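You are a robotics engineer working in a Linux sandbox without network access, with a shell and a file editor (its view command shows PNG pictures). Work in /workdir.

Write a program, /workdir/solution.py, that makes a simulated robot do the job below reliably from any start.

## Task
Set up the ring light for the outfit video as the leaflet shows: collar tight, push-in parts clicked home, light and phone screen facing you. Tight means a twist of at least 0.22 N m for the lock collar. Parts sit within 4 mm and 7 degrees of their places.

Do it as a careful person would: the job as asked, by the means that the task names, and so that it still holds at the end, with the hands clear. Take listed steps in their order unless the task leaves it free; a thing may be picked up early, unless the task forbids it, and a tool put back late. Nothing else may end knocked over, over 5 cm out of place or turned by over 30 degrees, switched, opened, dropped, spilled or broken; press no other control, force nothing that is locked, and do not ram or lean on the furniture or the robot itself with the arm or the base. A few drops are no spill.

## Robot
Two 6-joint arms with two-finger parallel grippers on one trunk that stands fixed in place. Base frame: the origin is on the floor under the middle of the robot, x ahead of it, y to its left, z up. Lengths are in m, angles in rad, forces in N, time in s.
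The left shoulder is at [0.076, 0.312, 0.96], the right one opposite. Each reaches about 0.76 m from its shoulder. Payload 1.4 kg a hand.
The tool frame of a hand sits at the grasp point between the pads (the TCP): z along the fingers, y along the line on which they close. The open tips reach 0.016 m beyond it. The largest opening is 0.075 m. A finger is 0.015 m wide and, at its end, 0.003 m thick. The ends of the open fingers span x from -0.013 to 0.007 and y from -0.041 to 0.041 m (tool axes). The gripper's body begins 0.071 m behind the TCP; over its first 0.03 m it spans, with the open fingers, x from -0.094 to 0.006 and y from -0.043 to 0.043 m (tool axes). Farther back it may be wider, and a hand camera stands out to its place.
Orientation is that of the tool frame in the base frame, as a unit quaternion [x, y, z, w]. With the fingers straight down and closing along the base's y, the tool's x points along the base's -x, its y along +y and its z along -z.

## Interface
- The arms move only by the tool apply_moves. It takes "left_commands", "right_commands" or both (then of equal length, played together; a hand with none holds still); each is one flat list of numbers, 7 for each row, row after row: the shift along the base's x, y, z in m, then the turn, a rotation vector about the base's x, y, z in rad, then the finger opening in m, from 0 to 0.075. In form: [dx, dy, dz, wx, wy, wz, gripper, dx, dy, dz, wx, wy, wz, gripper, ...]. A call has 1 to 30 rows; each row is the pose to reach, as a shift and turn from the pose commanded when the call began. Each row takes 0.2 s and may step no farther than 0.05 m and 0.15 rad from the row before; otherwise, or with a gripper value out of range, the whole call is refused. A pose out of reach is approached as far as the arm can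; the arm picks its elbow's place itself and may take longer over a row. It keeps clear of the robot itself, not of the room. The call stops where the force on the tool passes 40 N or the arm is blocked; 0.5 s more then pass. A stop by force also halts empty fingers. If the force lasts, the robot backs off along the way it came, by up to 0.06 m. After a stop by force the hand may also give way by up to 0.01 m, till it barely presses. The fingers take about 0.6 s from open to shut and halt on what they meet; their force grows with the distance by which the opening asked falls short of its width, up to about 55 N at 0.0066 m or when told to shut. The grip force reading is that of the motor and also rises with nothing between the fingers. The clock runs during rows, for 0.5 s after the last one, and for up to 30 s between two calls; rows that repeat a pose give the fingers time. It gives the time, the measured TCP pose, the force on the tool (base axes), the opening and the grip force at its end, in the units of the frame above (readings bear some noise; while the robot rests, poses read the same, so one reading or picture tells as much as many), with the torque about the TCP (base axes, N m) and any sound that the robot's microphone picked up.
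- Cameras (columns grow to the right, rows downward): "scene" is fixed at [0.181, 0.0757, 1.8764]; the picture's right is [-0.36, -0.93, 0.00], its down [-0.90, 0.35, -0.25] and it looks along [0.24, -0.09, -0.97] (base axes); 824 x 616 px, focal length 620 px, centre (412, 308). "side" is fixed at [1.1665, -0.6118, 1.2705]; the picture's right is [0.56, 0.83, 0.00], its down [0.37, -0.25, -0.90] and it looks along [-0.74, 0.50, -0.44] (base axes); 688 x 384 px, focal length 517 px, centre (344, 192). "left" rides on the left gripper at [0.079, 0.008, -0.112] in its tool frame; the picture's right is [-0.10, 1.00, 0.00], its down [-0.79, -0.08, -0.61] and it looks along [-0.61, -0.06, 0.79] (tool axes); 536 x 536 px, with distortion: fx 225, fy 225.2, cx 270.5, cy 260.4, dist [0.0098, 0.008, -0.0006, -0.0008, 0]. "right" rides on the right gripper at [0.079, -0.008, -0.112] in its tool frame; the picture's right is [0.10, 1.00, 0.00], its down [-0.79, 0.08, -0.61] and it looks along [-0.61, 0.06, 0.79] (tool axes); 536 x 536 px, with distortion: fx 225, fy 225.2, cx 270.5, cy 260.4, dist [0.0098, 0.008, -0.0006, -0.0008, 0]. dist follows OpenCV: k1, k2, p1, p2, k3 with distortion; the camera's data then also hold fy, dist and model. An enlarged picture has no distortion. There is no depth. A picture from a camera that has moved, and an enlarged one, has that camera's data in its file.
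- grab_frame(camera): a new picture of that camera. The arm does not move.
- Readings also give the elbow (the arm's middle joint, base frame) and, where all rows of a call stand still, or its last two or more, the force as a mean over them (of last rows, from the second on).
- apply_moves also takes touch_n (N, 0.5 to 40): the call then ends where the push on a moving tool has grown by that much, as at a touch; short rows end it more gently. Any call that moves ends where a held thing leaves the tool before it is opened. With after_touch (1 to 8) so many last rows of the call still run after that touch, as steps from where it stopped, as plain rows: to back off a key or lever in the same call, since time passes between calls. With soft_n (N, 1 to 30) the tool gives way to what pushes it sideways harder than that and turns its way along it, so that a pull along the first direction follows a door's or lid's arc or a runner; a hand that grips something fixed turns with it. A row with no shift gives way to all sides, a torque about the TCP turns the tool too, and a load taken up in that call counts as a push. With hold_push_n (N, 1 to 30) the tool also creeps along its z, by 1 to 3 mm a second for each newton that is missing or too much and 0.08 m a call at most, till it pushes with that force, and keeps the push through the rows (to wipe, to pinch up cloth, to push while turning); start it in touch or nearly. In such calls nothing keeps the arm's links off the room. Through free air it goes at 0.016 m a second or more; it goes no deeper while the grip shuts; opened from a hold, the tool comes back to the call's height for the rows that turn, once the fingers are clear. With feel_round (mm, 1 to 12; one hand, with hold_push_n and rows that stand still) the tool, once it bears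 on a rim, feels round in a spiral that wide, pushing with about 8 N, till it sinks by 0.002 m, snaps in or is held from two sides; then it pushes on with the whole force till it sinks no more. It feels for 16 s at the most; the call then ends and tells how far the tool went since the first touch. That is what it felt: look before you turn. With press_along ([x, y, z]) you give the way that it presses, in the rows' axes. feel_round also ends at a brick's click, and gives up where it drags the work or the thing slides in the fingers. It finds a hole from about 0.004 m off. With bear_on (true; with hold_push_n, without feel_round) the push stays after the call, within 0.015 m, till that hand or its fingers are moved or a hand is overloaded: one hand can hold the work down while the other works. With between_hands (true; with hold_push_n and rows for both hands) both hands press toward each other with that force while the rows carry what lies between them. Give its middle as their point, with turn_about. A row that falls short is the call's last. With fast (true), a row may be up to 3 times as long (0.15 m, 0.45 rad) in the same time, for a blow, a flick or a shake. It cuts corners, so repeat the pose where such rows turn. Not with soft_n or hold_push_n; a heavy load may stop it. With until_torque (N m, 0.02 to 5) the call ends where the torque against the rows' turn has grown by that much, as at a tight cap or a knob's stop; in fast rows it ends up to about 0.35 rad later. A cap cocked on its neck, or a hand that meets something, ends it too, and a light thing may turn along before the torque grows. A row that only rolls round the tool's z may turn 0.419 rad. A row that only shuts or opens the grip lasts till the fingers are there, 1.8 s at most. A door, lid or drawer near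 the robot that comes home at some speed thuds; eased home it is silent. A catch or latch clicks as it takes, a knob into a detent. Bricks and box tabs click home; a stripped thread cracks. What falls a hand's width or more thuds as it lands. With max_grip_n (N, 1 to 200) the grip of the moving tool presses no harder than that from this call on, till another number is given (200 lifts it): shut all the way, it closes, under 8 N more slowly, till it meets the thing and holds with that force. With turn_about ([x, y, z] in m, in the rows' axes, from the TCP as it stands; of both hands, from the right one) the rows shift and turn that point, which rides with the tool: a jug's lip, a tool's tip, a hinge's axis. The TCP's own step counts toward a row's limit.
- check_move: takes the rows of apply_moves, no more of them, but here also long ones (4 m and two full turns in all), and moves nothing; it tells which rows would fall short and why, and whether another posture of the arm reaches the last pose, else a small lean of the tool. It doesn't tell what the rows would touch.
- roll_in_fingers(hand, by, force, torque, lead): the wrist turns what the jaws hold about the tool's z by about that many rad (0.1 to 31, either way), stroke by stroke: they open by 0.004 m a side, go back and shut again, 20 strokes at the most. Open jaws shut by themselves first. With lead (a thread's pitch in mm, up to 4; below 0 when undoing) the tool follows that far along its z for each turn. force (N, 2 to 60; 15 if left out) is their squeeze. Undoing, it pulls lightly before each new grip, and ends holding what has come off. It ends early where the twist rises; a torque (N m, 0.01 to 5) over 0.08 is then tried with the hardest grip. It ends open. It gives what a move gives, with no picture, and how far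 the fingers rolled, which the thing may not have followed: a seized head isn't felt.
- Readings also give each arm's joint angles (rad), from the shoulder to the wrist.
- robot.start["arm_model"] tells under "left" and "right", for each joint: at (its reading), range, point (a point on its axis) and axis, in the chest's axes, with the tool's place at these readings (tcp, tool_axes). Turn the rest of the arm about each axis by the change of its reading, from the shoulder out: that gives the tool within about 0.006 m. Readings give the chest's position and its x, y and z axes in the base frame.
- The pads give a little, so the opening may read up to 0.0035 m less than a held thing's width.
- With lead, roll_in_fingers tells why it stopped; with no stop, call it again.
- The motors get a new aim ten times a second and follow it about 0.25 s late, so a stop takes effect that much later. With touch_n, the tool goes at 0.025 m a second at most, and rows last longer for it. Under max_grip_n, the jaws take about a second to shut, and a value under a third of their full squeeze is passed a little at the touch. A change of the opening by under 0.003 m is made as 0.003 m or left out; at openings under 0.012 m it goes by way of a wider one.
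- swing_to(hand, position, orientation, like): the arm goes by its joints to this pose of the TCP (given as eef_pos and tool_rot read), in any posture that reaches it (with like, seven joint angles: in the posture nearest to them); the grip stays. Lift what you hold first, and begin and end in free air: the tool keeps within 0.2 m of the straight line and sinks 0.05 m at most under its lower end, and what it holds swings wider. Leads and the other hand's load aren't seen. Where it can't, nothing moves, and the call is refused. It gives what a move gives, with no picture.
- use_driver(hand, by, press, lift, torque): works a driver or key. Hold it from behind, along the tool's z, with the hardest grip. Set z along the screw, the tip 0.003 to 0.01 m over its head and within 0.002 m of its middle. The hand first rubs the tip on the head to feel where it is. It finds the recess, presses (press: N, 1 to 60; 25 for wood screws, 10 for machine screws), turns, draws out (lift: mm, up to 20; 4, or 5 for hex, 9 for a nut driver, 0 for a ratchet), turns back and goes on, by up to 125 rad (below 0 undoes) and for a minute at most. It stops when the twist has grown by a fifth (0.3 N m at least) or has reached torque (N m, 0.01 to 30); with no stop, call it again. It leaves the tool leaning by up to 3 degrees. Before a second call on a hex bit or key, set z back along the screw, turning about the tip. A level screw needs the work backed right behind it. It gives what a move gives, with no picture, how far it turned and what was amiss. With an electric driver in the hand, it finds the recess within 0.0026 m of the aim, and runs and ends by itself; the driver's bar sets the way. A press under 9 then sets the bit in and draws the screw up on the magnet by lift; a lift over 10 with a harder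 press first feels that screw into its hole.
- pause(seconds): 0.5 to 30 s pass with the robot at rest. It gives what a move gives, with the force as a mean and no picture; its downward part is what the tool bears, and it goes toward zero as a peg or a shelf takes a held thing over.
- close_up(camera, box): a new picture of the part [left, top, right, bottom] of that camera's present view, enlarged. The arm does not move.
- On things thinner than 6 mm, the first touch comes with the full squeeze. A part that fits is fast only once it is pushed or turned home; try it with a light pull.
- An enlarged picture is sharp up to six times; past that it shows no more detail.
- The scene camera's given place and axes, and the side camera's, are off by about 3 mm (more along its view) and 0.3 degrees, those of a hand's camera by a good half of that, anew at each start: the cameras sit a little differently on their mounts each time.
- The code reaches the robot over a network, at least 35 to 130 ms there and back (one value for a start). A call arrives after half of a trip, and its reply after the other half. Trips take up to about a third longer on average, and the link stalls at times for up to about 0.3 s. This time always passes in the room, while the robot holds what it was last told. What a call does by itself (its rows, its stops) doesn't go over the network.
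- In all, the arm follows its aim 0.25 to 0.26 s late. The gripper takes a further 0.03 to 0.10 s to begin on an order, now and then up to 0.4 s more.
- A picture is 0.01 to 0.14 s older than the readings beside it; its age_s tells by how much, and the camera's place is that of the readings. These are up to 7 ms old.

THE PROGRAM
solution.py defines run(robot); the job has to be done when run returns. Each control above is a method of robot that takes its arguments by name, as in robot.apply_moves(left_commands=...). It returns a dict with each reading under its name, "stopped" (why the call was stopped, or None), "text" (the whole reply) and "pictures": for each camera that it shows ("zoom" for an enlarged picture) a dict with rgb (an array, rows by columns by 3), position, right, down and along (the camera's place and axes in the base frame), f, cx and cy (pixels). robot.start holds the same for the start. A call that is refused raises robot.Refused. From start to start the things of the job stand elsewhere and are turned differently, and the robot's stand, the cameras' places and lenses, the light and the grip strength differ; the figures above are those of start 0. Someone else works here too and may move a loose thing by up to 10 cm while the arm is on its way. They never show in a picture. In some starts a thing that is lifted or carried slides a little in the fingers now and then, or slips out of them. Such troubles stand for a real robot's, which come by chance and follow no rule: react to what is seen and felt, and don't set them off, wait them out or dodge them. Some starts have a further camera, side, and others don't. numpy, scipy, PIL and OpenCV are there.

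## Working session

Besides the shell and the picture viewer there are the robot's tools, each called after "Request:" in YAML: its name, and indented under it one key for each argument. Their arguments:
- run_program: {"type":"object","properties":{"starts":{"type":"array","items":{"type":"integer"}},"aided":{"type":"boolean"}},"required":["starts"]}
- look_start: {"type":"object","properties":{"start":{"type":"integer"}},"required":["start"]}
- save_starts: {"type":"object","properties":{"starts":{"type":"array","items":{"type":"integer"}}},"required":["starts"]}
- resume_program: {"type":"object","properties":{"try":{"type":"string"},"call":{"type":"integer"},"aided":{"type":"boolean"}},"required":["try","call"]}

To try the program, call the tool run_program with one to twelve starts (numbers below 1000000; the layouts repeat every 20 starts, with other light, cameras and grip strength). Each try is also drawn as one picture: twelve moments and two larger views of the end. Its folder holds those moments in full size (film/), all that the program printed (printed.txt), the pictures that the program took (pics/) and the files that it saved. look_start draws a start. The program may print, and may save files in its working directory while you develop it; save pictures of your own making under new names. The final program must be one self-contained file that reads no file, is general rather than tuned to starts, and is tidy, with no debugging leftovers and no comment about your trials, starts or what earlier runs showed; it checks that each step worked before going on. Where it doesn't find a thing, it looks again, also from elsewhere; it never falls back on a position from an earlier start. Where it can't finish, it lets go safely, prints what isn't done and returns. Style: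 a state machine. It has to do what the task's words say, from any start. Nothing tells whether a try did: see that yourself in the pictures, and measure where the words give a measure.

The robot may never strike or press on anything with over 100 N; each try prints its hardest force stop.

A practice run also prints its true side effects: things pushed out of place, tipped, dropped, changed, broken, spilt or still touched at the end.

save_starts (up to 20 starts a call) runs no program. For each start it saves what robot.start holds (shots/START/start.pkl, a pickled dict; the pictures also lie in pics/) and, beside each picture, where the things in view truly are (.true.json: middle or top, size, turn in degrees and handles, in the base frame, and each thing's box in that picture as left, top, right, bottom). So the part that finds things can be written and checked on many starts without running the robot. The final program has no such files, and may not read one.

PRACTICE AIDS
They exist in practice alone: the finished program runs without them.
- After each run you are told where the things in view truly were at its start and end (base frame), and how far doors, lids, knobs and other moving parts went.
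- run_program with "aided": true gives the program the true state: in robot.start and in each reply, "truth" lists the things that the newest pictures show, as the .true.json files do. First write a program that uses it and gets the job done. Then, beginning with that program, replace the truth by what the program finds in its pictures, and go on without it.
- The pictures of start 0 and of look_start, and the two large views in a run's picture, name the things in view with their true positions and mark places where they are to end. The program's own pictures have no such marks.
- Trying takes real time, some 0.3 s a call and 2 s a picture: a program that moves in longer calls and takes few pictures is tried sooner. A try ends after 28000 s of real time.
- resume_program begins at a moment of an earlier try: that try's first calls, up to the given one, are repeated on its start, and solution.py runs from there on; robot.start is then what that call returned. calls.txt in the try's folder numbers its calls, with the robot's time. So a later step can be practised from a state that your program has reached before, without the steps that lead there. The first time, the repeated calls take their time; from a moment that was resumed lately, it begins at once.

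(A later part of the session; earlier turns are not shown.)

```bash
cd /workdir/src; wc -l *; cat a_math.py b_shapes.py
```

```text
  158 a_math.py
  334 b_shapes.py
  320 c_world.py
  185 d_arm.py
  207 e_scene.py
  169 f_plan.py
   31 g_find.py
  209 h_work.py
  159 i_slide.py
   93 k_job.py
 1865 total
"""Assemble the ring light stand as its leaflet shows.

Every part has a small solid model. Its edges are fitted to the camera pictures, and one Kalman filter turns the fits
into the places of the parts and the errors of the arms and cameras. A planner picks grips (setting a part down and
taking it anew where one grip will not do), the soft joints are driven with their friction and stiffness allowed for,
and a state machine goes through the leaflet, checking each step before the next.
"""
import itertools
from dataclasses import dataclass
from functools import cached_property

import cv2
import numpy as np
from scipy.spatial import ConvexHull
from scipy.spatial.transform import Rotation

cv2.setNumThreads(1)

PI = np.pi
MM = 1e-3
UP = np.array([0., 0., 1.])
ORIGIN = np.zeros(3)


class Setback(Exception):
    """A step did not work out; the state machine looks again and retries."""


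# ---------------------------------------------------------------------------------------------------------------------
# Poses (4 x 4 matrices, or stacks of them) and twists (shift, then rotation vector)

def norm(v):
    return np.linalg.norm(v, axis=-1)


def unit(v):
    return v / (norm(v)[..., None] + 1e-12)


def cross(a, b):
    return np.stack([a[..., i] * b[..., j] - a[..., j] * b[..., i] for i, j in ((1, 2), (2, 0), (0, 1))], -1)


def skew(v):
    return np.array([[0, -v[2], v[1]], [v[2], 0, -v[0]], [-v[1], v[0], 0]])


def shift(v):
    T = np.zeros(np.shape(v)[:-1] + (4, 4)) + np.eye(4)
    T[..., :3, 3] = v
    return T


def turn(axis, angle):
    T = np.zeros(np.shape(angle) + (4, 4)) + np.eye(4)
    i, j = (axis + 1) % 3, (axis + 2) % 3
    T[..., i, i] = T[..., j, j] = np.cos(angle)
    T[..., j, i] = np.sin(angle)
    T[..., i, j] = -T[..., j, i]
    return T


def inv(T):
    back = np.zeros_like(T) + np.eye(4)
    back[..., :3, :3] = np.swapaxes(T[..., :3, :3], -1, -2)
    back[..., :3, 3] = -np.einsum('...ij,...j->...i', back[..., :3, :3], T[..., :3, 3])
    return back


def apply(T, points):
    return points @ np.swapaxes(T[..., :3, :3], -1, -2) + (T[:3, 3] if T.ndim == 2 else T[..., None, :3, 3])


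def twist(x, about=ORIGIN):
    T = np.eye(4)
    T[:3, :3] = cv2.Rodrigues(np.array(x[3:], float))[0]
    T[:3, 3] = about + x[:3] - T[:3, :3] @ about
    return T


def untwist(T, about=ORIGIN):
    return np.r_[apply(T, about) - about, Rotation.from_matrix(T[:3, :3]).as_rotvec()]


def difference(goal, T):
    """The twist about T's origin that takes T to goal."""
    return untwist(goal @ inv(T), T[:3, 3])


def adjoint(T):
    A = np.zeros((6, 6))
    A[:3, :3] = A[3:, 3:] = T[:3, :3]
    A[:3, 3:] = skew(T[:3, 3]) @ T[:3, :3]
    return A


def raised(T, height):
    return shift(np.multiply.outer(height, UP)) @ T


def heading(T):
    return np.arctan2(T[..., 1, 0], T[..., 0, 0])


# ---------------------------------------------------------------------------------------------------------------------
# Arm kinematics

JOINT_AXES = (2, 1, 1, 1, 0, 2)
JOINT_PLACES = shift(np.array([[0, 0, 0], [20, 0, 0], [0, 0, 264], [-60, 0, 245], [0, 0, 74], [0, 0, 35.3]]) * MM)
TOOL_PLACE = shift([.044, 0, .131])
LOWEST = np.array([-2.58, -1.535, .035, -1.535, -1.535, -2.059])
HIGHEST = np.array([2.58, 2.059, 3.054, 1.535, 1.535, 2.059])
STIFFNESS = np.array([80., 80., 80., 10., 10., 10.])
DEAD_BAND = np.array([4., 14., 9., 8., 8., 6.]) * MM


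def link_poses(shoulder, q):
    """Poses of the six links and of the tool."""
    poses = [shoulder]
    for k, axis in enumerate(JOINT_AXES):
        poses.append(poses[-1] @ JOINT_PLACES[k] @ turn(axis, q[..., k]))
    return poses[1:] + [poses[-1] @ TOOL_PLACE]


def joint_twists(shoulder, q):
    """Columns: the tool's twist about the origin for each joint."""
    links = link_poses(shoulder, q)
    axes = np.stack([T[..., :3, axis] for T, axis in zip(links, JOINT_AXES)], -2)
    places = np.stack([T[..., :3, 3] for T in links[:6]], -2)
    return np.swapaxes(np.concatenate([cross(places, axes), axes], -1), -1, -2)


def joint_angles(shoulder, T):
    """Joint angles that give the tool these poses; past its reach the elbow's angle comes out under its limit."""
    x, z, wrist = (v @ shoulder[:3, :3] for v in (T[..., :3, 0], T[..., :3, 2], T[..., :3, 3] - shoulder[:3, 3]))
    wrist = wrist - .044 * x - .1663 * z
    q1 = np.arctan2(wrist[..., 1], wrist[..., 0])
    c, s = np.cos(q1), np.sin(q1)
    (x_out, x_side), (z_out, z_side) = ((c * v[..., 0] + s * v[..., 1], c * v[..., 1] - s * v[..., 0]) for v in (x, z))
    q5 = -np.arcsin(np.clip(z_side, -1, 1))
    pitch = (np.arctan2(z_out, z[..., 2]) + 1) % (2 * PI) - 1
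    c, s = np.cos(pitch), np.sin(pitch)
    q6 = np.arctan2(np.cos(q5) * x_side + np.sin(q5) * (s * x_out + c * x[..., 2]), c * x_out - s * x[..., 2])
    out, up = np.hypot(wrist[..., 0], wrist[..., 1]) - .02 - .074 * s, wrist[..., 2] - .074 * c
    upper, fore = .264, np.hypot(.06, .245)
    cosine = (out ** 2 + up ** 2 - upper ** 2 - fore ** 2) / (2 * upper * fore)
    bend = np.where(cosine < 1, np.arccos(np.clip(cosine, -1, 1)), -1.)
    q2 = np.arctan2(out, up) - np.arctan2(fore * np.sin(bend), upper + fore * np.cos(bend))
    q3 = bend + np.arctan2(.06, .245)
    return np.stack([q1, q2, q3, pitch - q2 - q3, q5, q6], -1)


def strain(q):
    """Cost of a posture: it grows toward the joints' limits and the stretched elbow, and is endless at them."""
    room = np.minimum(q - LOWEST, HIGHEST - q)
    cost = ((np.maximum(.3 - room, 0) / .2) ** 2).sum(-1) + (np.maximum(1. - q[..., 2], 0) / .25) ** 2
    cost += .1 * q[..., 5] ** 2 + .3 * q[..., 4] ** 4
    return np.where((room.min(-1) > .04) & (q[..., 2] > .42), cost, np.inf)
# ---------------------------------------------------------------------------------------------------------------------
# Solid models (sizes in mm where they are given, in m once built)

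class Loft:
    """A round or rounded rectangular section drawn along z; the profile lists (height, inset or None for the axis)."""

    def __init__(self, colour, section, profile, at=(0, 0, 0), tipped=False, crease=52):
        circular = np.isscalar(section)
        half_x, half_y, radius = (section,) * 3 if circular else section
        if circular:
            steps = 12 if radius > 40 else 7 if radius > 6 else 4
        else:
            steps = 4 if radius > 2.6 else 2 if radius > .9 else 1
        share = np.arange(steps + (not circular)) / steps
        quarter = np.repeat(np.arange(4), len(share))
        angle = (quarter + np.tile(share, 4)) * PI / 2
        signs = np.array([[1, 1], [-1, 1], [-1, -1], [1, -1]])[quarter]
        rings = np.zeros((len(profile), len(angle), 3))
        for ring, (height, inset) in zip(rings, profile):
            ring[:, 2] = height
            if inset is not None:
                corner = max(radius - inset, .15)
                ring[:, :2] = signs * (np.array([half_x, half_y]) - inset - corner)
                ring[:, :2] += corner * np.c_[np.cos(angle), np.sin(angle)]
        self.colour = colour
        self.frame = shift(np.array(at) * MM) @ turn(0, PI / 2 * tipped)
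        self.local = rings.reshape(-1, 3) * MM
        self.vertices = V = apply(self.frame, self.local)
        n, m = len(angle), len(profile)
        i, j = np.divmod(np.arange((m - 1) * n), n)
        after = (j + 1) % n
        self.faces = F = np.c_[i * n + j, i * n + after, (i + 1) * n + after, (i + 1) * n + j]
        self.normals = unit(cross(V[F[:, 2]] - V[F[:, 0]], V[F[:, 3]] - V[F[:, 1]]) * 1e6)
        below = np.where(i > 0, i - 1, m - 2 if profile[0] == profile[-1] else 0) * n + j
        edges = np.r_[F[:, [0, 1]], F[:, [1, 2]]]
        real = norm(V[edges[:, 0]] - V[edges[:, 1]]) > 1e-6
        self.edges = edges[real]
        self.sides = np.r_[np.c_[i * n + j, below], np.c_[i * n + j, i * n + after]][real]
        bend = self.normals[self.sides].prod(1).sum(1)
        self.sharp = (bend < np.cos(np.radians(crease))) & ((np.arange(len(edges)) < len(F))[real] | (radius < 2.6))

    def prism(self):
        """Corners of the eight-sided prism round it."""
        (x, y, high), low = self.local.max(0), self.local[:, 2].min()
        cut = max(x + y - self.local[:, :2].sum(1).max(), 1e-4)
        outline = [(a * u, b * v) for a in (-1, 1) for b in (-1, 1) for u, v in ((x - cut, y), (x, y - cut))]
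        return apply(self.frame, np.array([(u, v, z) for u, v in outline for z in (low, high)]))


def surface_points(quads, spacing):
    """Points spread over four-cornered faces, one to a cell of the given size."""
    points = []
    for a, b, c, d in quads:
        u, v = (np.linspace(0, 1, 2 + int(max(norm(e), norm(f)) / spacing)) for e, f in ((b - a, c - d), (d - a, c - b)))
        u, v = u[:, None, None], v[None, :, None]
        points.append(((1 - v) * (a + u * (b - a)) + v * (d + u * (c - d))).reshape(-1, 3))
    points = np.concatenate(points)
    points = points[np.argsort(-norm(points - points.mean(0)))]
    return points[np.unique(np.round(points / spacing * 1.3), axis=0, return_index=True)[1]]


class Hulls:
    """Convex pieces fixed to one frame, for clearance and for what they hide."""

    def __init__(self, *pieces):
        self.pieces = pieces
        self.corners = np.concatenate(pieces)
        self.low, self.high = self.corners.min(0), self.corners.max(0)
        planes = [np.unique(ConvexHull(piece).equations.round(5) + 0., axis=0) for piece in pieces]
        most = max(map(len, planes))
        self.planes = np.stack([p[np.arange(most) % len(p)] for p in planes], 1).astype('f4')

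    def heights(self, points):
        flat = self.planes.reshape(-1, 4)
        return (flat[:, :3] @ points.T.astype('f4') + flat[:, 3:]).reshape(*self.planes.shape[:2], -1)

    def gap(self, T, points, enough):
        """Least distance to the points (below zero inside), up to enough."""
        middle = apply(T, (self.low + self.high) / 2)
        half = abs(T[:3, :3]) @ (self.high - self.low) / 2 + enough
        for axis in (1, 2, 0):
            points = points[abs(points[:, axis] - middle[axis]) < half[axis]]
        return self.heights(apply(inv(T), points)).max(0).min(initial=enough)

    def hides(self, T, eye, points):
        heights = self.heights(apply(inv(T), np.r_[[eye], points]))
        start, fall = heights[..., :1], heights[..., :1] - heights[..., 1:]
        meets = start / np.where(fall == 0, 1e-9, fall)
        enters = np.where(fall >= 0, meets, 0).max(0).clip(0)
        leaves = np.where(fall < 0, meets, 1).min(0).clip(None, .997)
        return (enters < leaves).any(0)

    @cached_property
    def cloud(self):
        triangles = np.concatenate([piece[ConvexHull(piece).simplices] for piece in self.pieces])
        return surface_points(triangles[:, [0, 1, 2, 2]], .016)


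class Shape:
    """Lofts joined into one body."""

    def __init__(self, *lofts):
        self.lofts = lofts
        self.first_vertex = np.cumsum([0] + [len(loft.vertices) for loft in lofts])
        self.first_face = np.cumsum([0] + [len(loft.faces) for loft in lofts])
        self.vertices = np.concatenate([loft.vertices for loft in lofts])
        self.normals = np.concatenate([loft.normals for loft in lofts])
        self.sharp = np.concatenate([loft.sharp for loft in lofts])
        self.faces = np.concatenate([loft.faces + n for loft, n in zip(lofts, self.first_vertex)])
        self.edges = np.concatenate([loft.edges + n for loft, n in zip(lofts, self.first_vertex)])
        self.sides = np.concatenate([loft.sides + n for loft, n in zip(lofts, self.first_face)])
        self.offsets = (self.normals * self.vertices[self.faces[:, 0]]).sum(1)
        self.low, self.high = self.vertices.min(0), self.vertices.max(0)
        self.middle = (self.low + self.high) / 2
        self.radius = norm(self.vertices - self.middle).max()

    @cached_property
    def hulls(self):
        return Hulls(*[loft.prism() for loft in self.lofts if np.ptp(loft.local[:, 2]) > MM])

    @cached_property
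    def cloud(self):
        return surface_points(self.vertices[self.faces], .005 if self.radius < .1 else .007)

    def cast(self, eye, points):
        """For the rays from eye to the points: the share of the way to the first hit (or inf), and the loft hit."""
        rays = points - eye
        first, hit = np.full(len(rays), np.inf), np.full(len(rays), -1)
        depth = self.offsets - self.normals @ eye
        ways, corners = unit(rays), self.vertices - eye
        for k in range(len(self.lofts)):
            toward = unit(corners[self.first_vertex[k]:self.first_vertex[k + 1]])
            axis = unit(toward.mean(0))
            cone = (toward @ axis).min()
            near = np.flatnonzero(ways @ axis >= (cone - 1e-7 if cone > 0 else -1))
            front = self.first_face[k] + np.flatnonzero(depth[self.first_face[k]:self.first_face[k + 1]] < 0)
            if len(near) and len(front):
                quads = corners[self.faces[front]]
                walls = cross(np.roll(quads, -1, 1), quads)
                ray, face = np.nonzero(np.logical_and.reduce([rays[near] @ walls[:, n].T >= -1e-14 for n in range(4)]))
                ray, face = near[ray], front[face]
                share = depth[face] / np.minimum((rays[ray] * self.normals[face]).sum(1), -1e-12)
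                np.minimum.at(first, ray, share)
                hit[ray[share <= first[ray]]] = k
        return first, hit

    def hides(self, T, eye, points):
        back = inv(T)
        return self.cast(apply(back, eye), apply(back, points))[0] < 1 - 2 * MM / norm(points - eye)


def solid(low, high, foot=None, head=None):
    """Profile of a block, with a chamfer (inset, height) at its foot or head."""
    lower = [(low, foot[0]), (low + foot[1], 0)] if foot else [(low, 0)]
    upper = [(high - head[1], 0), (high, head[0])] if head else [(high, 0)]
    return [(low, None), *lower, *upper, (high, None)]


def tube(low, high, wall, lead=0):
    """Profile of a wall, with a lead-in at its upper inner edge."""
    rim = [(high, wall - lead), (high - 2, wall)] if lead else [(high, wall)]
    return [(low, 0), (high, 0), *rim, (low, wall), (low, 0)]


def box(x, y, z):
    return np.array(list(itertools.product(x, y, z))) * MM


def rod(axis, ends, centre, radius):
    """Corners of an eight-sided rod along a coordinate axis."""
    angles = (np.arange(8) + .5) * PI / 4
    ring = np.array(centre) + radius * 1.05 * np.c_[np.cos(angles), np.sin(angles)]
    return np.concatenate([np.insert(ring, axis, end, 1) for end in ends]) * MM


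# ---------------------------------------------------------------------------------------------------------------------
# The robot's own body

BLADE = np.array([(x, y, z) for z, back, thick in ((16.5, -8, 3.2), (-40, -62, 15)) for x in (6, back) for y in (0, thick)])
FINGER = (BLADE * MM, box((-66, 6), (0, 22), (-67, -40)), box((-101, -66), (0, 22), (-67, -47)))
PALM = (box((-96, 7), (-46, 46), (-91, -67)), rod(2, (-195, -91), (-44, 0), 30), box((-95, -70), (-14, 14), (-115, -91)))
CAMERA_STALK = box((-15, 72), (-12, 12), (-125, -113))
CAMERA_CASE = np.array([(x, y, z) for x, z in ((68, -120), (86, -102), (104, -120), (86, -138)) for y in (-21, 21)]) * MM
LIMBS = {1: Hulls(box((-36, 36), (-38, 38), (30, 295))),
         2: Hulls(box((-92, -28), (-36, 36), (40, 275))),
         3: Hulls(rod(0, (-100, 0), (0, 74), 35), box((-85, 35), (-36, 36), (-30, 45)))}
STAND = Hulls(box((100, 130), (-400, 400), (-110, -66)))
_hands = {}


def hand_hulls(opening, camera=True):
    """The gripper in the tool frame."""
    key = round(opening / MM), camera
    if key not in _hands:
        fingers = [(piece + [0, key[0] * MM / 2, 0]) * [1, side, 1] for piece in FINGER for side in (-1, 1)]
        _hands[key] = Hulls(*fingers, *PALM, *([CAMERA_STALK, CAMERA_CASE] if camera else []))
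    return _hands[key]


# ---------------------------------------------------------------------------------------------------------------------
# The parts. Each has its origin under its middle and its front toward -y, as it stands in the finished stand.

OPEN = .075
PAD = np.array([-.001, 0, 0])
FINGERTIP = np.array([-.001, 0, .015])


@dataclass
class Hold:
    """Grips that close along one axis of a part ('round': along any radius) on one spot, at any pitch."""
    axis: str
    spot: tuple
    width: float
    cost: float = 0.


@dataclass(eq=False)
class Kind:
    shape: Shape
    turns: int = 1
    holds: tuple = ()
    rests: tuple = ((0, 0, 1),)
    mass: float = .03
    squeeze: float = 200.
    squash: float = 0.
    loose: bool = True
    press_spots: tuple = ()

    @cached_property
    def symmetries(self):
        return turn(2, np.arange(self.turns) * 2 * PI / self.turns)

    @property
    def tops(self):
        return self.press_spots or ((0, 0, self.shape.high[2] / MM),)

    @property
    def round(self):
        return self.turns > 4

    @cached_property
    def grips(self):
        """Tool poses in the part's frame that the part itself leaves free, with their widths and costs."""
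        found = []
        closings = {'x': turn(2, np.array([-PI / 2, PI / 2])), 'y': turn(2, np.array([0, PI])),
                    'z': turn(0, np.array([-PI / 2, PI / 2])), 'round': turn(2, np.arange(12) * PI / 6)}
        pitches = turn(1, np.radians(np.arange(0, 360, 10)))
        for hold in self.holds:
            width = hold.width * MM
            hand = hand_hulls(min(width + .014, OPEN))
            needed = min(.004, (OPEN - width) / 2 - .001)
            for closing, pitch, (depth, cost) in itertools.product(closings[hold.axis], pitches, GRIP_DEPTHS):
                T = shift(np.array(hold.spot) * MM) @ closing @ pitch @ shift(-PAD - depth * UP)
                if hand.gap(T, self.shape.cloud, .005) > needed:
                    found.append((T, width, hold.cost + cost))
        return tuple(map(np.array, zip(*found)))


GRIP_DEPTHS = ((.001, 0.), (.006, .15), (.0105, .6))
SIDES = ((1, 0, 0), (-1, 0, 0), (0, 1, 0), (0, -1, 0))
FLAT = ((0, 0, 1), (0, 0, -1))
POST = (0, 45, 0)
BAYS = ((-92, -36, 0), (-24, -36, 0))
PIN = (42, -36, 0)
DOCK = (98, -36, 0)
SOCKET = 135.6

BASE = Kind(Shape(
    Loft('white', (130, 75, 12), solid(0, 15, head=(2.5, 3))),
    *[Loft('black', (23.6, 28.6, 3), tube(15, 25, 2.9, 1.8), bay) for bay in BAYS],
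    *[Loft('gold', (2, 8, .2), solid(15, 15.3), np.add(bay, (x, 0, 0))) for bay in BAYS for x in (-8, 8)],
    Loft('steel', 2.8, solid(15, 27), PIN),
    Loft('black', (19.6, 10.6, 5), tube(15, 30.6, 2.9, 1.8), DOCK),
    Loft('copper', (13, 13, 2), [(15, None), (15, -4.3), (25, 0), (73.2, 0), (73.2, None)], POST),
    Loft('copper', (9.25, 9.25, .5), solid(73.2, 85, head=(1.8, 3)), POST),
    Loft('steel', 7.5, solid(85, 109), POST),
    Loft('steel', (4.6, 4.6, .5), solid(109, 129, head=(1.5, 3)), POST)),
    holds=(Hold('x', (0, 45, 55), 29), Hold('y', (0, 45, 55), 29)), mass=0.)
BATTERY = Kind(Shape(
    Loft('blue', (20, 25, 2), solid(0, 25.3, (1.5, 2), (1.5, 2.3))),
    Loft('white', (12, 17, .2), tube(25.3, 25.4, 1.27)),
    Loft('white', (7.3, 2.85, .2), solid(25.3, 25.4))),
    2, (Hold('x', (0, 0, 18), 40), Hold('y', (0, 0, 18), 50), Hold('x', (0, 0, 12), 40, .5), Hold('y', (0, 0, 12), 50, .5)),
    FLAT + SIDES)
REMOTE = Kind(Shape(
    Loft('yellow', (16, 7, 3.3), solid(0, 52, (1.7, 1.9), (2.1, 4.1))),
    Loft('black', 8, solid(7, 7.5), (0, 0, 34), tipped=True)),
    1, (Hold('x', (0, 0, 38), 32), Hold('x', (0, 0, 26), 32, .3), Hold('x', (0, 0, 12), 32, 1), Hold('z', (0, 0, 26), 52, 1)),
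    FLAT + SIDES)
KNOB = Kind(Shape(
    Loft('copper', 13, [(12, None), (12, 10), (0, 10), (0, 0), (14.9, 0), (19, .94), (19, None)])),
    24, (Hold('round', (0, 0, 10), 26), Hold('round', (0, 0, 15), 26, .8), Hold('z', (0, 0, 9.5), 19, 1)), FLAT + SIDES[:1])
COLLAR = Kind(Shape(
    Loft('copper', 19, [(0, 10.7), (0, 1), (1, 0), (15, 0), (16, 1), (16, 10.7), (0, 10.7)], crease=40)),
    24, (Hold('round', (0, 0, 9), 38), Hold('round', (0, 0, 13), 38, .8), Hold('z', (0, 0, 8), 16, 1)), FLAT + SIDES[:1])
MICROPHONE = Kind(Shape(
    Loft('steel', 4, solid(0, 14.2, (1.4, 2))),
    Loft('grey', 11, solid(14.2, 46, (2, 2))),
    Loft('grey', 10, solid(46, 78, head=(3.1, 4.9)))),
    24, (Hold('round', (0, 0, 36), 22), Hold('round', (0, 0, 60), 20, .3)), SIDES[:1])
WINDSHIELD = Kind(Shape(
    Loft('red', 18, [(30, None), (30, 7), (3, 7), (0, 5.1), (0, 2.1), (3, 0), (30.3, 0), (38.2, 2), (44, 9.4), (44, None)])),
    24, (Hold('round', (0, 0, 22), 36),), FLAT[:1] + SIDES[:1], .005, 12., .008)
CROSSBAR = Kind(Shape(
    Loft('dark', (16, 16, 6), tube(0, 11.4, 6)),
    *[Loft('dark', (67.5, 13.46, 1), solid(0, 11.4), (x, 0, 0)) for x in (-83.5, 83.5)],
    Loft('copper', (11.27, 11.27, 4.5), tube(11.4, 26, 4.7, 1.8), (-SOCKET, 0, 0)),
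    Loft('steel', 10.27, tube(11.4, 26, 6, 1.8), (SOCKET, 0, 0))),
    1, (Hold('y', (0, 0, 6), 32), Hold('y', (-30, 0, 6), 27, 2), Hold('y', (30, 0, 6), 27, 2)), FLAT + SIDES[2:], .1)
CRADLE = Kind(Shape(
    Loft('white', (6, 6, .5), solid(0, 15.3, (1.2, 2))),
    Loft('white', (39.8, 8.6, 1), solid(15.3, 17.6)),
    Loft('white', (39.9, 8.7, 4), tube(17.6, 40.4, 3.6, 1.9)),
    Loft('white', (13.84, 1.67, 1), solid(40.4, 78), (0, 7.47, 0))),
    1, (Hold('y', (0, 0, 30), 17.4), Hold('x', (0, 7.47, 58), 27.7, 1)), SIDES[2:], loose=False, press_spots=((0, -1, 40.4),))
RING = Kind(Shape(
    Loft('black', 80, [(-8.15, 25), (-8.15, 0), (5.23, 0), (5.23, 25), (-8.15, 25)], (0, 0, 103), tipped=True),
    Loft('white', 80, [(5.23, 25), (5.23, 0), (10.44, 2), (10.44, 23), (5.23, 25)], (0, 0, 103), tipped=True),
    Loft('black', (9, 9, 3), tube(0, 17, 3.7)),
    Loft('black', (11, 9, 1), solid(17, 26))),
    1, (Hold('z', (0, 0, 170.5), 25), Hold('y', (0, -1, 170.5), 18.6)), SIDES[2:], .1, loose=False, press_spots=((0, 0, 183),))
PHONE = Kind(Shape(
    Loft('pink', (35, 4, 2.5), solid(0, 142, (1.5, 2), (1.5, 3))),
    Loft('black', (33.1, 67.1, .3), solid(4, 4.2), (0, 0, 71.1), tipped=True)),
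    1, (Hold('y', (0, 0, 122), 8), Hold('x', (0, 0, 115), 70, 2), Hold('x', (0, 0, 71), 70, 2)), SIDES[2:], .15, loose=False)

BOARD_HEIGHT = .009
BOARD = Kind(Shape(
    Loft('wood', (440, 165, .5), tube(-9, 1, 5)),
    Loft('wood', (42, 11, 4), tube(0, 12, 4), (-345, -20, 0)),
    Loft('wood', (11.5, 11.5, 4), tube(0, 12, 4), (-215, -20, 0)),
    *[Loft('wood', (6, 25, .5), solid(0, 6), (x, -120, 0)) for x in (-360, -180)],
    Loft('wood', 12, tube(0, 13, 6.5), (220, 76, 0)),
    Loft('wood', (21.5, 12, 4), tube(0, 12, 4), (370, -22, 0))), loose=False)
```

```bash
cd /workdir/src; cat c_world.py d_arm.py
```

```text
# ---------------------------------------------------------------------------------------------------------------------
# What is known: one Kalman filter over the arms' errors, the cameras' mounts and the things' poses

class Filter:
    def __init__(self):
        self.cov = np.zeros((0, 0))
        self.members = []

    def join(self, member, spread):
        start = len(self.cov)
        self.cov = np.pad(self.cov, (0, len(spread)))
        self.members.append(member)
        member.slot = slice(start, len(self.cov))
        self.renew(member.slot, spread)

    def renew(self, slot, spread, keep=0.):
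        self.cov[slot] *= keep
        self.cov[:, slot] *= keep
        self.cov[slot, slot] += np.diag(np.square(spread)) * (1 - keep ** 2)

    def rows(self, node, other, about):
        """How the state moves node against other, as a twist about a point."""
        rows = np.zeros((6, len(self.cov)))
        for frame, sign in ((node, 1), (other, -1)):
            while frame:
                rows[:, frame.slot] += sign * frame.twists()
                frame = frame.parent
        return adjoint(shift(-about)) @ rows

    def spread(self, node, other, about):
        rows = self.rows(node, other, about)
        return rows @ self.cov @ rows.T

    def learn(self, node, other, T, about, weight, pull=0.):
        """Take in that node was measured at T, given other's present pose, with this information on its twist."""
        before = other.pose() if other else np.eye(4)
        total = np.zeros(len(self.cov))
        for _ in range(3):
            moved = (other.pose() if other else np.eye(4)) @ inv(before)
            centre, back = apply(moved, about), np.kron(np.eye(2), moved[:3, :3].T)
            rows = back @ self.rows(node, other, centre)
            miss = back @ untwist(moved @ T @ inv(node.pose()), centre) + rows @ total
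            gain = self.cov @ rows.T @ np.linalg.inv(np.eye(6) + weight @ rows @ self.cov @ rows.T)
            step = gain @ (pull + weight @ miss) - total
            total += step
            for member in self.members:
                member.correct(step[member.slot])
        self.cov -= gain @ weight @ rows @ self.cov
        self.cov = (self.cov + self.cov.T) / 2


class Frame:
    """A pose that is carried by a parent (None: the room) and estimated."""

    def __init__(self, state, parent, local, spread):
        self.state, self.parent, self.local = state, parent, local
        state.join(self, spread)

    def pose(self):
        return self.parent.pose() @ self.local if self.parent else self.local

    def twists(self):
        return adjoint(self.pose())

    def correct(self, step):
        self.local = self.local @ twist(step)

    def hang_on(self, parent):
        """Let another frame carry it from now on."""
        T = self.pose()
        change = np.eye(len(self.state.cov))
        change[self.slot] = adjoint(inv(T)) @ self.state.rows(self, parent, ORIGIN)
        self.state.cov = change @ self.state.cov @ change.T
        self.parent, self.local = parent, inv(parent.pose()) @ T if parent else T


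class Thing(Frame):
    def __init__(self, state, name, kind):
        super().__init__(state, None, np.eye(4), np.zeros(6))
        self.name, self.kind, self.shape = name, kind, kind.shape
        self.known = False

    def middle(self):
        return apply(self.pose(), self.shape.middle)

    def carrier(self):
        """The arm that holds it or what it sits on, if any."""
        frame = self.parent
        while isinstance(frame, Thing):
            frame = frame.parent
        return frame

    def loosen(self, mm, degrees, axes=None, about=None):
        """Allow that it has moved by about so much, along and about these axes (the room's if none are given)."""
        frame = np.eye(4) if axes is None else axes.copy()
        frame[:3, 3] = self.middle() if about is None else about
        A = adjoint(inv(self.pose()) @ frame) * np.r_[np.ones(3) * mm * MM, np.ones(3) * np.radians(degrees)]
        self.state.cov[self.slot, self.slot] += A @ A.T

    def spin_toward(self, direction):
        """Choose a round thing's frame so that its x axis leans this way."""
        if self.kind.round:
            x, y = direction @ self.pose()[:3, :2]
            spin = turn(2, np.arctan2(y, x))
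            self.local = self.local @ spin
            self.state.cov[self.slot] = adjoint(spin.T) @ self.state.cov[self.slot]
            self.state.cov[:, self.slot] = self.state.cov[:, self.slot] @ adjoint(spin)

    def allow(self, move, about):
        """Allow that it has made about this move, a twist about a point."""
        local = adjoint(inv(self.pose()) @ shift(about)) @ move
        self.state.cov[self.slot, self.slot] += np.outer(local, local)

    def put(self, T, mm, degrees, parent=None):
        """Forget where it was and take it to be at T."""
        self.parent, self.local, self.known = parent, inv(parent.pose()) @ T if parent else T, True
        self.state.renew(self.slot, np.zeros(6))
        self.loosen(mm, degrees)

    def tie(self, other, T, mm, degrees, axes=None, about=None):
        """Take in that it lies at T, as far as these spreads go (inf: no word on that direction)."""
        A = np.kron(np.eye(2), np.eye(3) if axes is None else axes[:3, :3])
        A = A / np.r_[np.ones(3) * mm * MM, np.ones(3) * np.radians(degrees)]
        self.state.learn(self, other, T, self.middle() if about is None else about, A @ A.T)


# ---------------------------------------------------------------------------------------------------------------------
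# Pictures: fitting a model's edges

class View:
    """A picture with its camera's pose."""

    def __init__(self, picture, camera):
        self.rgb, self.camera, self.T = picture['rgb'], camera, camera.pose()
        self.f, self.centre = float(picture['f']), np.array([picture['cx'], picture['cy']], float)
        self.size = np.array(self.rgb.shape[1::-1])
        self.soft = cv2.GaussianBlur(self.rgb.astype('f4'), (0, 0), .9) + 25
        self.fields = {}

    def project(self, points):
        local = apply(inv(self.T), points)
        depth = np.maximum(local[..., 2], 1e-3)
        return local[..., :2] / depth[..., None] * self.f + self.centre, depth

    def rays(self, pixels):
        flat = (np.asarray(pixels, float) - self.centre) / self.f
        return np.insert(flat, 2, 1, -1) @ self.T[:3, :3].T

    def sample(self, pixels):
        pixels = (pixels - .5).astype('f4')
        return cv2.remap(self.soft, pixels[..., 0], pixels[..., 1], cv2.INTER_LINEAR, borderMode=cv2.BORDER_REPLICATE)

    def directions(self, shrink):
        """Edge directions as doubled angles, in a picture shrunk by this factor."""
        if shrink not in self.fields:
            small = cv2.resize(np.log(self.soft), None, fx=1 / shrink, fy=1 / shrink, interpolation=cv2.INTER_AREA)
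            gx, gy = cv2.Sobel(small, -1, 1, 0) / 8, cv2.Sobel(small, -1, 0, 1) / 8
            xx, yy, xy = (gx * gx).mean(2), (gy * gy).mean(2), (gx * gy).mean(2)
            strength = np.sqrt(xx + yy) + 1e-6
            self.fields[shrink] = np.dstack([xx - yy, 2 * xy]) / (strength * (strength + .025))[..., None]
        return self.fields[shrink]


class Outline:
    """Points on the edges of a shape that a view shows."""

    def __init__(self, view, shape, T, screens=(), most=400):
        self.view = view
        eye = apply(inv(T), view.T[:3, 3])
        left, right = (shape.normals @ eye > shape.offsets)[shape.sides.T]
        pixels, depth = view.project(apply(T, shape.vertices))
        a, b = shape.edges.T
        shown = ((left != right) | (left & shape.sharp)) & (depth[a] > .02) & (depth[b] > .02)
        shown &= (np.maximum(pixels[a], pixels[b]) > 0).all(1) & (np.minimum(pixels[a], pixels[b]) < view.size).all(1)
        a, b, left = a[shown], b[shown], left[shown]
        lengths = np.minimum(norm(pixels[b] - pixels[a]), 900)
        ends = np.cumsum(lengths)
        self.step = max(3., lengths.sum() / (most * 1.7))
        marks = np.arange(self.step / 2, lengths.sum(), self.step)
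        k = np.searchsorted(ends, marks).clip(None, len(ends) - 1)
        share = ((ends[k] - marks) / lengths[k])[:, None]
        points = shape.vertices[a[k]] * share + shape.vertices[b[k]] * (1 - share)
        placed = apply(T, points)
        at, depth = view.project(placed)
        keep = np.flatnonzero(((at > 4) & (at < view.size - 4)).all(1))
        keep = keep[shape.cast(eye, points[keep])[0] > 1 - .4 * MM / norm(points[keep] - eye)]
        self.unscreened = len(keep)
        for screen, place in screens:
            if len(keep):
                keep = keep[~screen.hides(place, view.T[:3, 3], placed[keep])]
        k = k[keep]
        along = unit(pixels[b[k]] - pixels[a[k]]) * np.where(left[k], 1, -1)[:, None]
        self.points, self.pixels, self.normals = points[keep], at[keep], np.c_[-along[:, 1], along[:, 0]]
        self.count = len(keep)
        self.scale = view.f * MM / depth[keep].mean() if len(keep) else 1.

    def offsets(self, T, about):
        """How far the points lie along their normals with the shape at T, and how a twist changes that."""
        view, placed = self.view, apply(T, self.points)
        local = apply(inv(view.T), placed)
        depth = local[:, 2:].clip(1e-3)
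        flat = local[:, :2] / depth
        slope = (np.c_[self.normals, -(self.normals * flat).sum(1)] * view.f / depth) @ view.T[:3, :3].T
        return ((flat * view.f + view.centre - self.pixels) * self.normals).sum(1), np.c_[slope, cross(placed - about, slope)]

    def search(self, reach):
        """Find the picture's four best edges of the right direction along each normal."""
        steps = np.arange(-reach - 2, reach + 3.)
        line = self.pixels[:, None] + self.normals[:, None] * steps[:, None]
        lanes = [self.view.sample(line + self.normals[:, None, ::-1] * [side, -side]) for side in (-2, 0, 2)]
        mean = sum(lanes) / 3
        across = np.sqrt(((mean[:, 2:] - mean[:, :-2]) ** 2).mean(2)) / 2
        along = np.sqrt(((lanes[2] - lanes[0]) ** 2).mean(2))[:, 2:-2] / 4
        before, here, after = across[:, :-2], across[:, 1:-1], across[:, 2:]
        halo = cv2.dilate(across, np.ones((1, 9), 'u1'))[:, 1:-1]
        power = (here - 1.5 * along - .15 * halo - .3).clip(0) * (here > before) * (here >= after) / mean[:, 2:-2].mean(2)
        places = steps[2:-2] + (.5 * (after - before) / np.maximum(2 * here - before - after, 1e-6)).clip(-1, 1)
        best = np.argsort(-power, 1)[:, :4]
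        self.places, self.powers = np.take_along_axis(places, best, 1), np.take_along_axis(power / (power + .02), best, 1)

    def match(self, offsets, blur):
        """The way to the edge that each point belongs to, and how sure that is."""
        ways = self.places - offsets[:, None]
        weights = self.powers * np.exp(-.5 * (ways / blur) ** 2)
        total = weights.sum(1)
        return (weights * ways).sum(1) / (total + 1e-9), total / (total + .2)

    def slide(self, reach):
        """The shift in the picture that lays the points best on its edges, and how well."""
        shrink = int(np.clip(round(reach / 16), 1, max(1, np.ptp(self.pixels, axis=0).max() // 25)))
        n = int(np.ceil(reach / shrink))
        field = np.pad(self.view.directions(shrink), ((n + 1, n + 1), (n + 1, n + 1), (0, 0)))
        stride = max(1, self.count * n * n // 100000)
        (u, v), (x, y) = (self.pixels[::stride] / shrink + 1).astype(int).T, self.normals[::stride].T
        windows = np.lib.stride_tricks.sliding_window_view(field, (2 * n + 1, 2 * n + 1), (0, 1))[v, u]
        score = np.einsum('ncij,nc->ij', windows, np.c_[x * x - y * y, 2 * x * y].astype('f4')) / len(x)
        moves = np.arange(-n, n + 1)
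        score *= 1 - .15 * (moves[:, None] ** 2 + moves ** 2) / n ** 2
        i, j = np.unravel_index(score.argmax(), score.shape)
        return np.array([moves[j], moves[i]]) * shrink, score[i, j]


@dataclass
class Fit:
    T: np.ndarray
    about: np.ndarray
    outline: Outline
    sure: np.ndarray
    weight: np.ndarray
    pull: np.ndarray
    surprise: float

    @property
    def quality(self):
        return self.sure.mean()

    @property
    def merit(self):
        return self.quality - .004 * self.surprise


FEW_POINTS = 25


def refine(view, shape, start, expected, cov, screens, blur):
    """Draw the shape from start onto the picture's edges, held by what was expected of it."""
    T, about = start, apply(expected, shape.middle)
    prior = np.linalg.inv(cov + 1e-12 * np.eye(6))
    while True:
        outline = Outline(view, shape, T, screens)
        if outline.count < FEW_POINTS:
            return None
        finest = max(1., .25 * outline.scale)
        last = blur <= finest
        blur = max(blur, finest)
        outline.search(int(2.5 * blur) + 2)
        trust = min(outline.step / 40, 30 / outline.count)
        for stage in np.repeat(np.maximum(blur * np.array([1, .75, .5]), finest), 2):
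            offsets, slopes = outline.offsets(T, about)
            ways, sure = outline.match(offsets, stage)
            weighted = slopes.T * sure * trust / stage ** 2
            away = untwist(T @ inv(expected), about)
            step = np.linalg.solve(weighted @ slopes + prior, weighted @ ways - prior @ away)
            T = twist(step, about) @ T
        if last:
            return Fit(T, about, outline, sure, weighted @ slopes, weighted @ (ways - slopes @ step), away @ prior @ away)
        blur /= 2.2


def spread_matrix(mm, degrees):
    return np.diag(np.square(np.r_[np.ones(3) * mm * MM, np.ones(3) * np.radians(degrees)]))


def fit_shape(view, shape, T, cov, screens=()):
    """The best fit of a shape that is expected at T, with this covariance of its twist about its middle."""
    about = apply(T, shape.middle)
    outline = Outline(view, shape, T, screens)
    if outline.count < FEW_POINTS:
        return None
    slopes = outline.offsets(T, about)[1]
    moments = slopes.T @ slopes / outline.count
    doubt = np.sqrt(2 * np.trace(moments @ cov))
    moves = np.linalg.lstsq(outline.normals, slopes, rcond=1e-3)[0]
    gain = cov @ moves.T @ np.linalg.inv(moves @ cov @ moves.T + np.eye(2))
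    values, vectors = np.linalg.eigh(cov - gain @ moves @ cov)
    root = vectors * np.sqrt(values.clip(0))
    values, vectors = np.linalg.eigh(root.T @ moments @ root)
    choices = [np.outer(shares, root @ vectors[:, k]) for k, shares in ((-1, (0, -.9, .9, -1.8, 1.8)), (-2, (0, -1.3, 1.3)))
               if values[k] > 2 ** 2]
    starts = []
    for ways in itertools.product(*choices):
        guess = twist(sum(ways, np.zeros(6)), about) @ T
        trial = Outline(view, shape, guess, screens, 200)
        if trial.count >= FEW_POINTS:
            move, score = trial.slide(min(2.5 * doubt + 2, 220))
            starts.append((score, twist(gain @ move, about) @ guess))
    blur = np.clip(np.sqrt(values.clip(0).sum()), 2, 8)
    fits = [refine(view, shape, guess, T, cov, screens, blur) for _, guess in sorted(starts, key=lambda s: -s[0])[:3]]
    fits.append(refine(view, shape, T, T, cov, screens, np.clip(doubt, 2, 10)))
    return max(filter(None, fits), key=lambda fit: fit.merit, default=None)
# ---------------------------------------------------------------------------------------------------------------------
# One arm: its readings, its true pose, and rows that allow for its soft, sticky joints

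GRAVITY = 9.81
LINK_MASSES = ((1, (0, 0, .13), 1.2), (2, (-.05, 0, .12), 1.), (3, (.03, 0, .06), .45), (4, (0, 0, .02), .35),
               (5, (0, 0, .03), .6))
WOBBLE = np.array([2.5, 3., 3., 3., 3., 3.]) * MM
USUAL_ERRORS = np.r_[np.zeros(12), -2, 0, 0, 0, -1, -.7, 1.5, .7, 5] * MM
ERROR_SPREAD = np.r_[WOBBLE, [.008] * 3, [.05] * 3, [.001] * 6, .0015, .0015, .005]
BACKLASH = .004
NO_WRENCH = np.zeros(6)


def camera_pose(picture):
    left, _, right = np.linalg.svd(np.c_[picture['right'], picture['down'], picture['along']])
    T = shift(np.array(picture['position'], float))
    T[:3, :3] = left @ right
    return T


def wrench(force, at, torque=ORIGIN):
    """A force at a point, and a torque, as one wrench about the origin."""
    return np.r_[force, cross(np.asarray(at), np.asarray(force)) + torque]


class Arm:
    def __init__(self, world, side):
        start = world.robot.start
        self.world, self.side, self.sign = world, side, 1 if side == 'left' else -1
        self.shoulder = np.array(start['chest position']) + [.06, .3 * self.sign, 0]
        self.parent = Frame(world.state, None, shift(self.shoulder), [.01] * 3 + [.008] * 3)
        self.errors = USUAL_ERRORS.copy()
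        self.play, self.drag = np.zeros(6), np.zeros(6)
        self.held, self.weight, self.adrift = None, 0., False
        self.q = None
        self.read(start)
        self.aim, self.opening = self.q.copy(), OPEN
        world.state.join(self, ERROR_SPREAD)
        picture = start['pictures'][side]
        self.mount = inv(self.tool(self.q)) @ camera_pose(picture)
        self.camera = Frame(world.state, self, self.mount, [.0017] * 3 + [.003] * 3)
        self.camera.name, self.camera.picture = side, picture
        self.home = np.array([.75 * self.sign, -.25, 1.5, 1.4, 0, 0])

    def tool(self, q):
        return link_poses(shift(self.shoulder), q)[-1]

    def read(self, reply):
        a = reply[self.side + '_joint angles']
        self.note_angles(np.array([a[0], a[1], a[3], a[4], a[5] - PI / 2, a[6]]) * [-self.sign, 1, 1, 1, -self.sign, -self.sign])
        self.width, self.force = reply[self.side + '_width'], np.array(reply[self.side + '_ft_force'])

    def read_camera(self, picture):
        """A picture's pose tells the joint angles at its own time, and more finely."""
        miss = untwist(camera_pose(picture) @ inv(self.tool(self.q) @ self.mount))
        twists = joint_twists(shift(self.shoulder), self.q)
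        self.note_angles(self.q + np.linalg.solve(twists.T @ twists + 1e-4 * np.eye(6), twists.T @ miss))

    def note_angles(self, q):
        if self.q is not None:
            self.play = np.clip(self.play + (q - self.q) / BACKLASH, -1, 1)
        self.q, self.known = q, {}
        self.effects = self.error_effects(q, self.play)

    def error_effects(self, q, play):
        """How wobble, offsets, backlash and sag take the joints from their readings."""
        links = link_poses(np.eye(4), q)
        reaches = [(k, mass, apply(links[k], np.array(centre))) for k, centre, mass in LINK_MASSES]
        loads = [GRAVITY * sum(mass * cross(links[j][:3, 1], at - links[j][:3, 3]) @ -UP for k, mass, at in reaches if k >= j)
                 for j in (1, 2, 3)]
        return np.c_[np.eye(6), np.eye(6), np.diag(play), np.eye(6)[:, 1:4] * loads]

    def angles(self):
        return self.q + self.effects @ self.errors

    def links(self):
        if 'links' not in self.known:
            self.known['links'] = self.true_links(self.q)
        return self.known['links']

    def pose(self):
        return self.links()[-1]

    def twists(self):
        if 'twists' not in self.known:
            self.known['twists'] = joint_twists(self.parent.local, self.angles()) @ self.effects
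        return self.known['twists']

    def correct(self, step):
        self.errors, self.known = self.errors + step, {}

    def solve(self, T):
        """The readings at which the tool truly has these poses."""
        return joint_angles(self.parent.local, T) - self.effects @ self.errors

    def true_links(self, q):
        return link_poses(self.parent.local, q + self.effects @ self.errors)

    def body(self, links, opening):
        """Its convex pieces with their poses."""
        return [(hand_hulls(opening), links[-1])] + [(hulls, links[k]) for k, hulls in LIMBS.items()]

    def give(self, q, push):
        """How far the joints' springs yield under the load and a wrench that the tool exerts."""
        true = q + self.effects @ self.errors
        if self.held:
            centre = apply(self.true_links(q)[-1] @ self.held.local, self.held.kind.shape.middle * [1, 1, .5])
            push = push + wrench(self.weight * UP, centre)
        return push @ joint_twists(self.parent.local, true) / STIFFNESS

    def send(self, aims, openings, **options):
        """Command joint aims, row after row. Returns why the robot stopped, if it did."""
        todo = list(zip(aims, openings))
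        while todo:
            origin = self.tool(self.aim)
            rows, sent, last = [], [self.aim], np.zeros(6)
            while todo and len(rows) < 30 and norm(last[3:]) < 2:
                row = difference(self.tool(todo[0][0]), origin)
                if norm(row[:3] - last[:3]) > .049 or norm(row[3:] - last[3:]) > .147:
                    todo.insert(0, ((todo[0][0] + sent[-1]) / 2, todo[0][1]))
                    continue
                aim, self.opening = todo.pop(0)
                rows.append([*row, self.opening])
                sent.append(aim)
                last = row
            stopped = self.world.move(**{self.side + '_commands': np.ravel(rows).tolist()}, **options)
            self.aim = self.q.copy() if stopped else sent[-1]
            if stopped:
                self.drag = np.zeros(6)
                return stopped
        return None

    def follow(self, path, opening=None, pushes=None, free=True, **options):
        """Take the joint readings through a path. Where it is not free, the hand touches something at its end."""
        start = self.q
        aims, anchor, play = [], start.copy(), self.play
        for before, q, push in zip([start, *path], path, [NO_WRENCH] * len(path) if pushes is None else pushes):
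            moving = abs(q - anchor) > .0008
            self.drag = np.where(moving, np.sign(q - anchor), self.drag)
            anchor = np.where(moving, q, anchor)
            play = np.clip(play + (q - before) / BACKLASH, -1, 1)
            aims.append(q + DEAD_BAND * self.drag + self.give(q, push))
        stopped = self.send(aims, [self.opening if opening is None else opening] * len(aims), **options)
        self.play = np.where(abs(path - start).max(0) > 4 * BACKLASH, play, self.play)
        self.note_angles(self.q)
        keep = np.exp(-abs(self.q - start).max() / .2)
        self.errors[:6] *= keep
        self.world.state.renew(slice(self.slot.start, self.slot.start + 6), WOBBLE, keep)
        if free and not stopped and (self.adrift or (abs(path[-1] - self.q) < 2 * DEAD_BAND + .01).all()):
            self.aim, self.adrift = self.q + DEAD_BAND * self.drag + self.give(self.q, NO_WRENCH), False
        return stopped

    def paced(self, path, pace):
        """Rows along a path of joint angles, easing in and out; pace is the longest step of the tool."""
        tools = self.tool(path)
        steps = np.maximum(norm(np.diff(tools[:, :3, 3], axis=0)), norm(np.diff(tools[:, :3, :3], axis=0)).max(1) / 3)
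        marks = np.r_[0, np.cumsum(steps + 1e-9)]
        count = int(np.ceil(marks[-1] / pace)) + 2
        speeds = np.minimum(np.arange(1, count + 1), np.arange(count, 0, -1) - .3).clip(None, 2.)
        return np.stack([np.interp(np.cumsum(speeds) / speeds.sum() * marks[-1], marks, q) for q in path.T], 1)

    def straight(self, T, start=None, count=9):
        """Joint readings along the straight way of the tool to T."""
        start = self.pose() if start is None else start
        way = difference(T, start)
        path = self.solve(np.array([twist(way * share, start[:3, 3]) @ start for share in np.linspace(0, 1, count)]))
        if (path[:, 2] < .25).any() or (np.minimum(path - LOWEST, HIGHEST - path) < -.03).any():
            raise Setback(f'the {self.side} arm cannot reach there')
        return path.clip(LOWEST, HIGHEST)

    def line(self, T, pace=.012, **options):
        return self.follow(self.paced(self.straight(T), pace), **options)

    def settle(self, T, within=.0008, tries=3):
        """Bring the tool to T, close to where it is, more exactly than one move does."""
        for _ in range(tries):
            miss = difference(T, self.pose())
            if norm(miss[:3]) < within and norm(miss[3:]) < 12 * within:
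                break
            self.follow(self.straight(T, count=3)[1:])

    def work_fingers(self, opening, **options):
        """Open or shut with the joints' springs slack."""
        self.drag = np.zeros(6)
        return self.send([self.q + self.give(self.q, NO_WRENCH)] * 3, [self.opening, opening, opening], **options)
```

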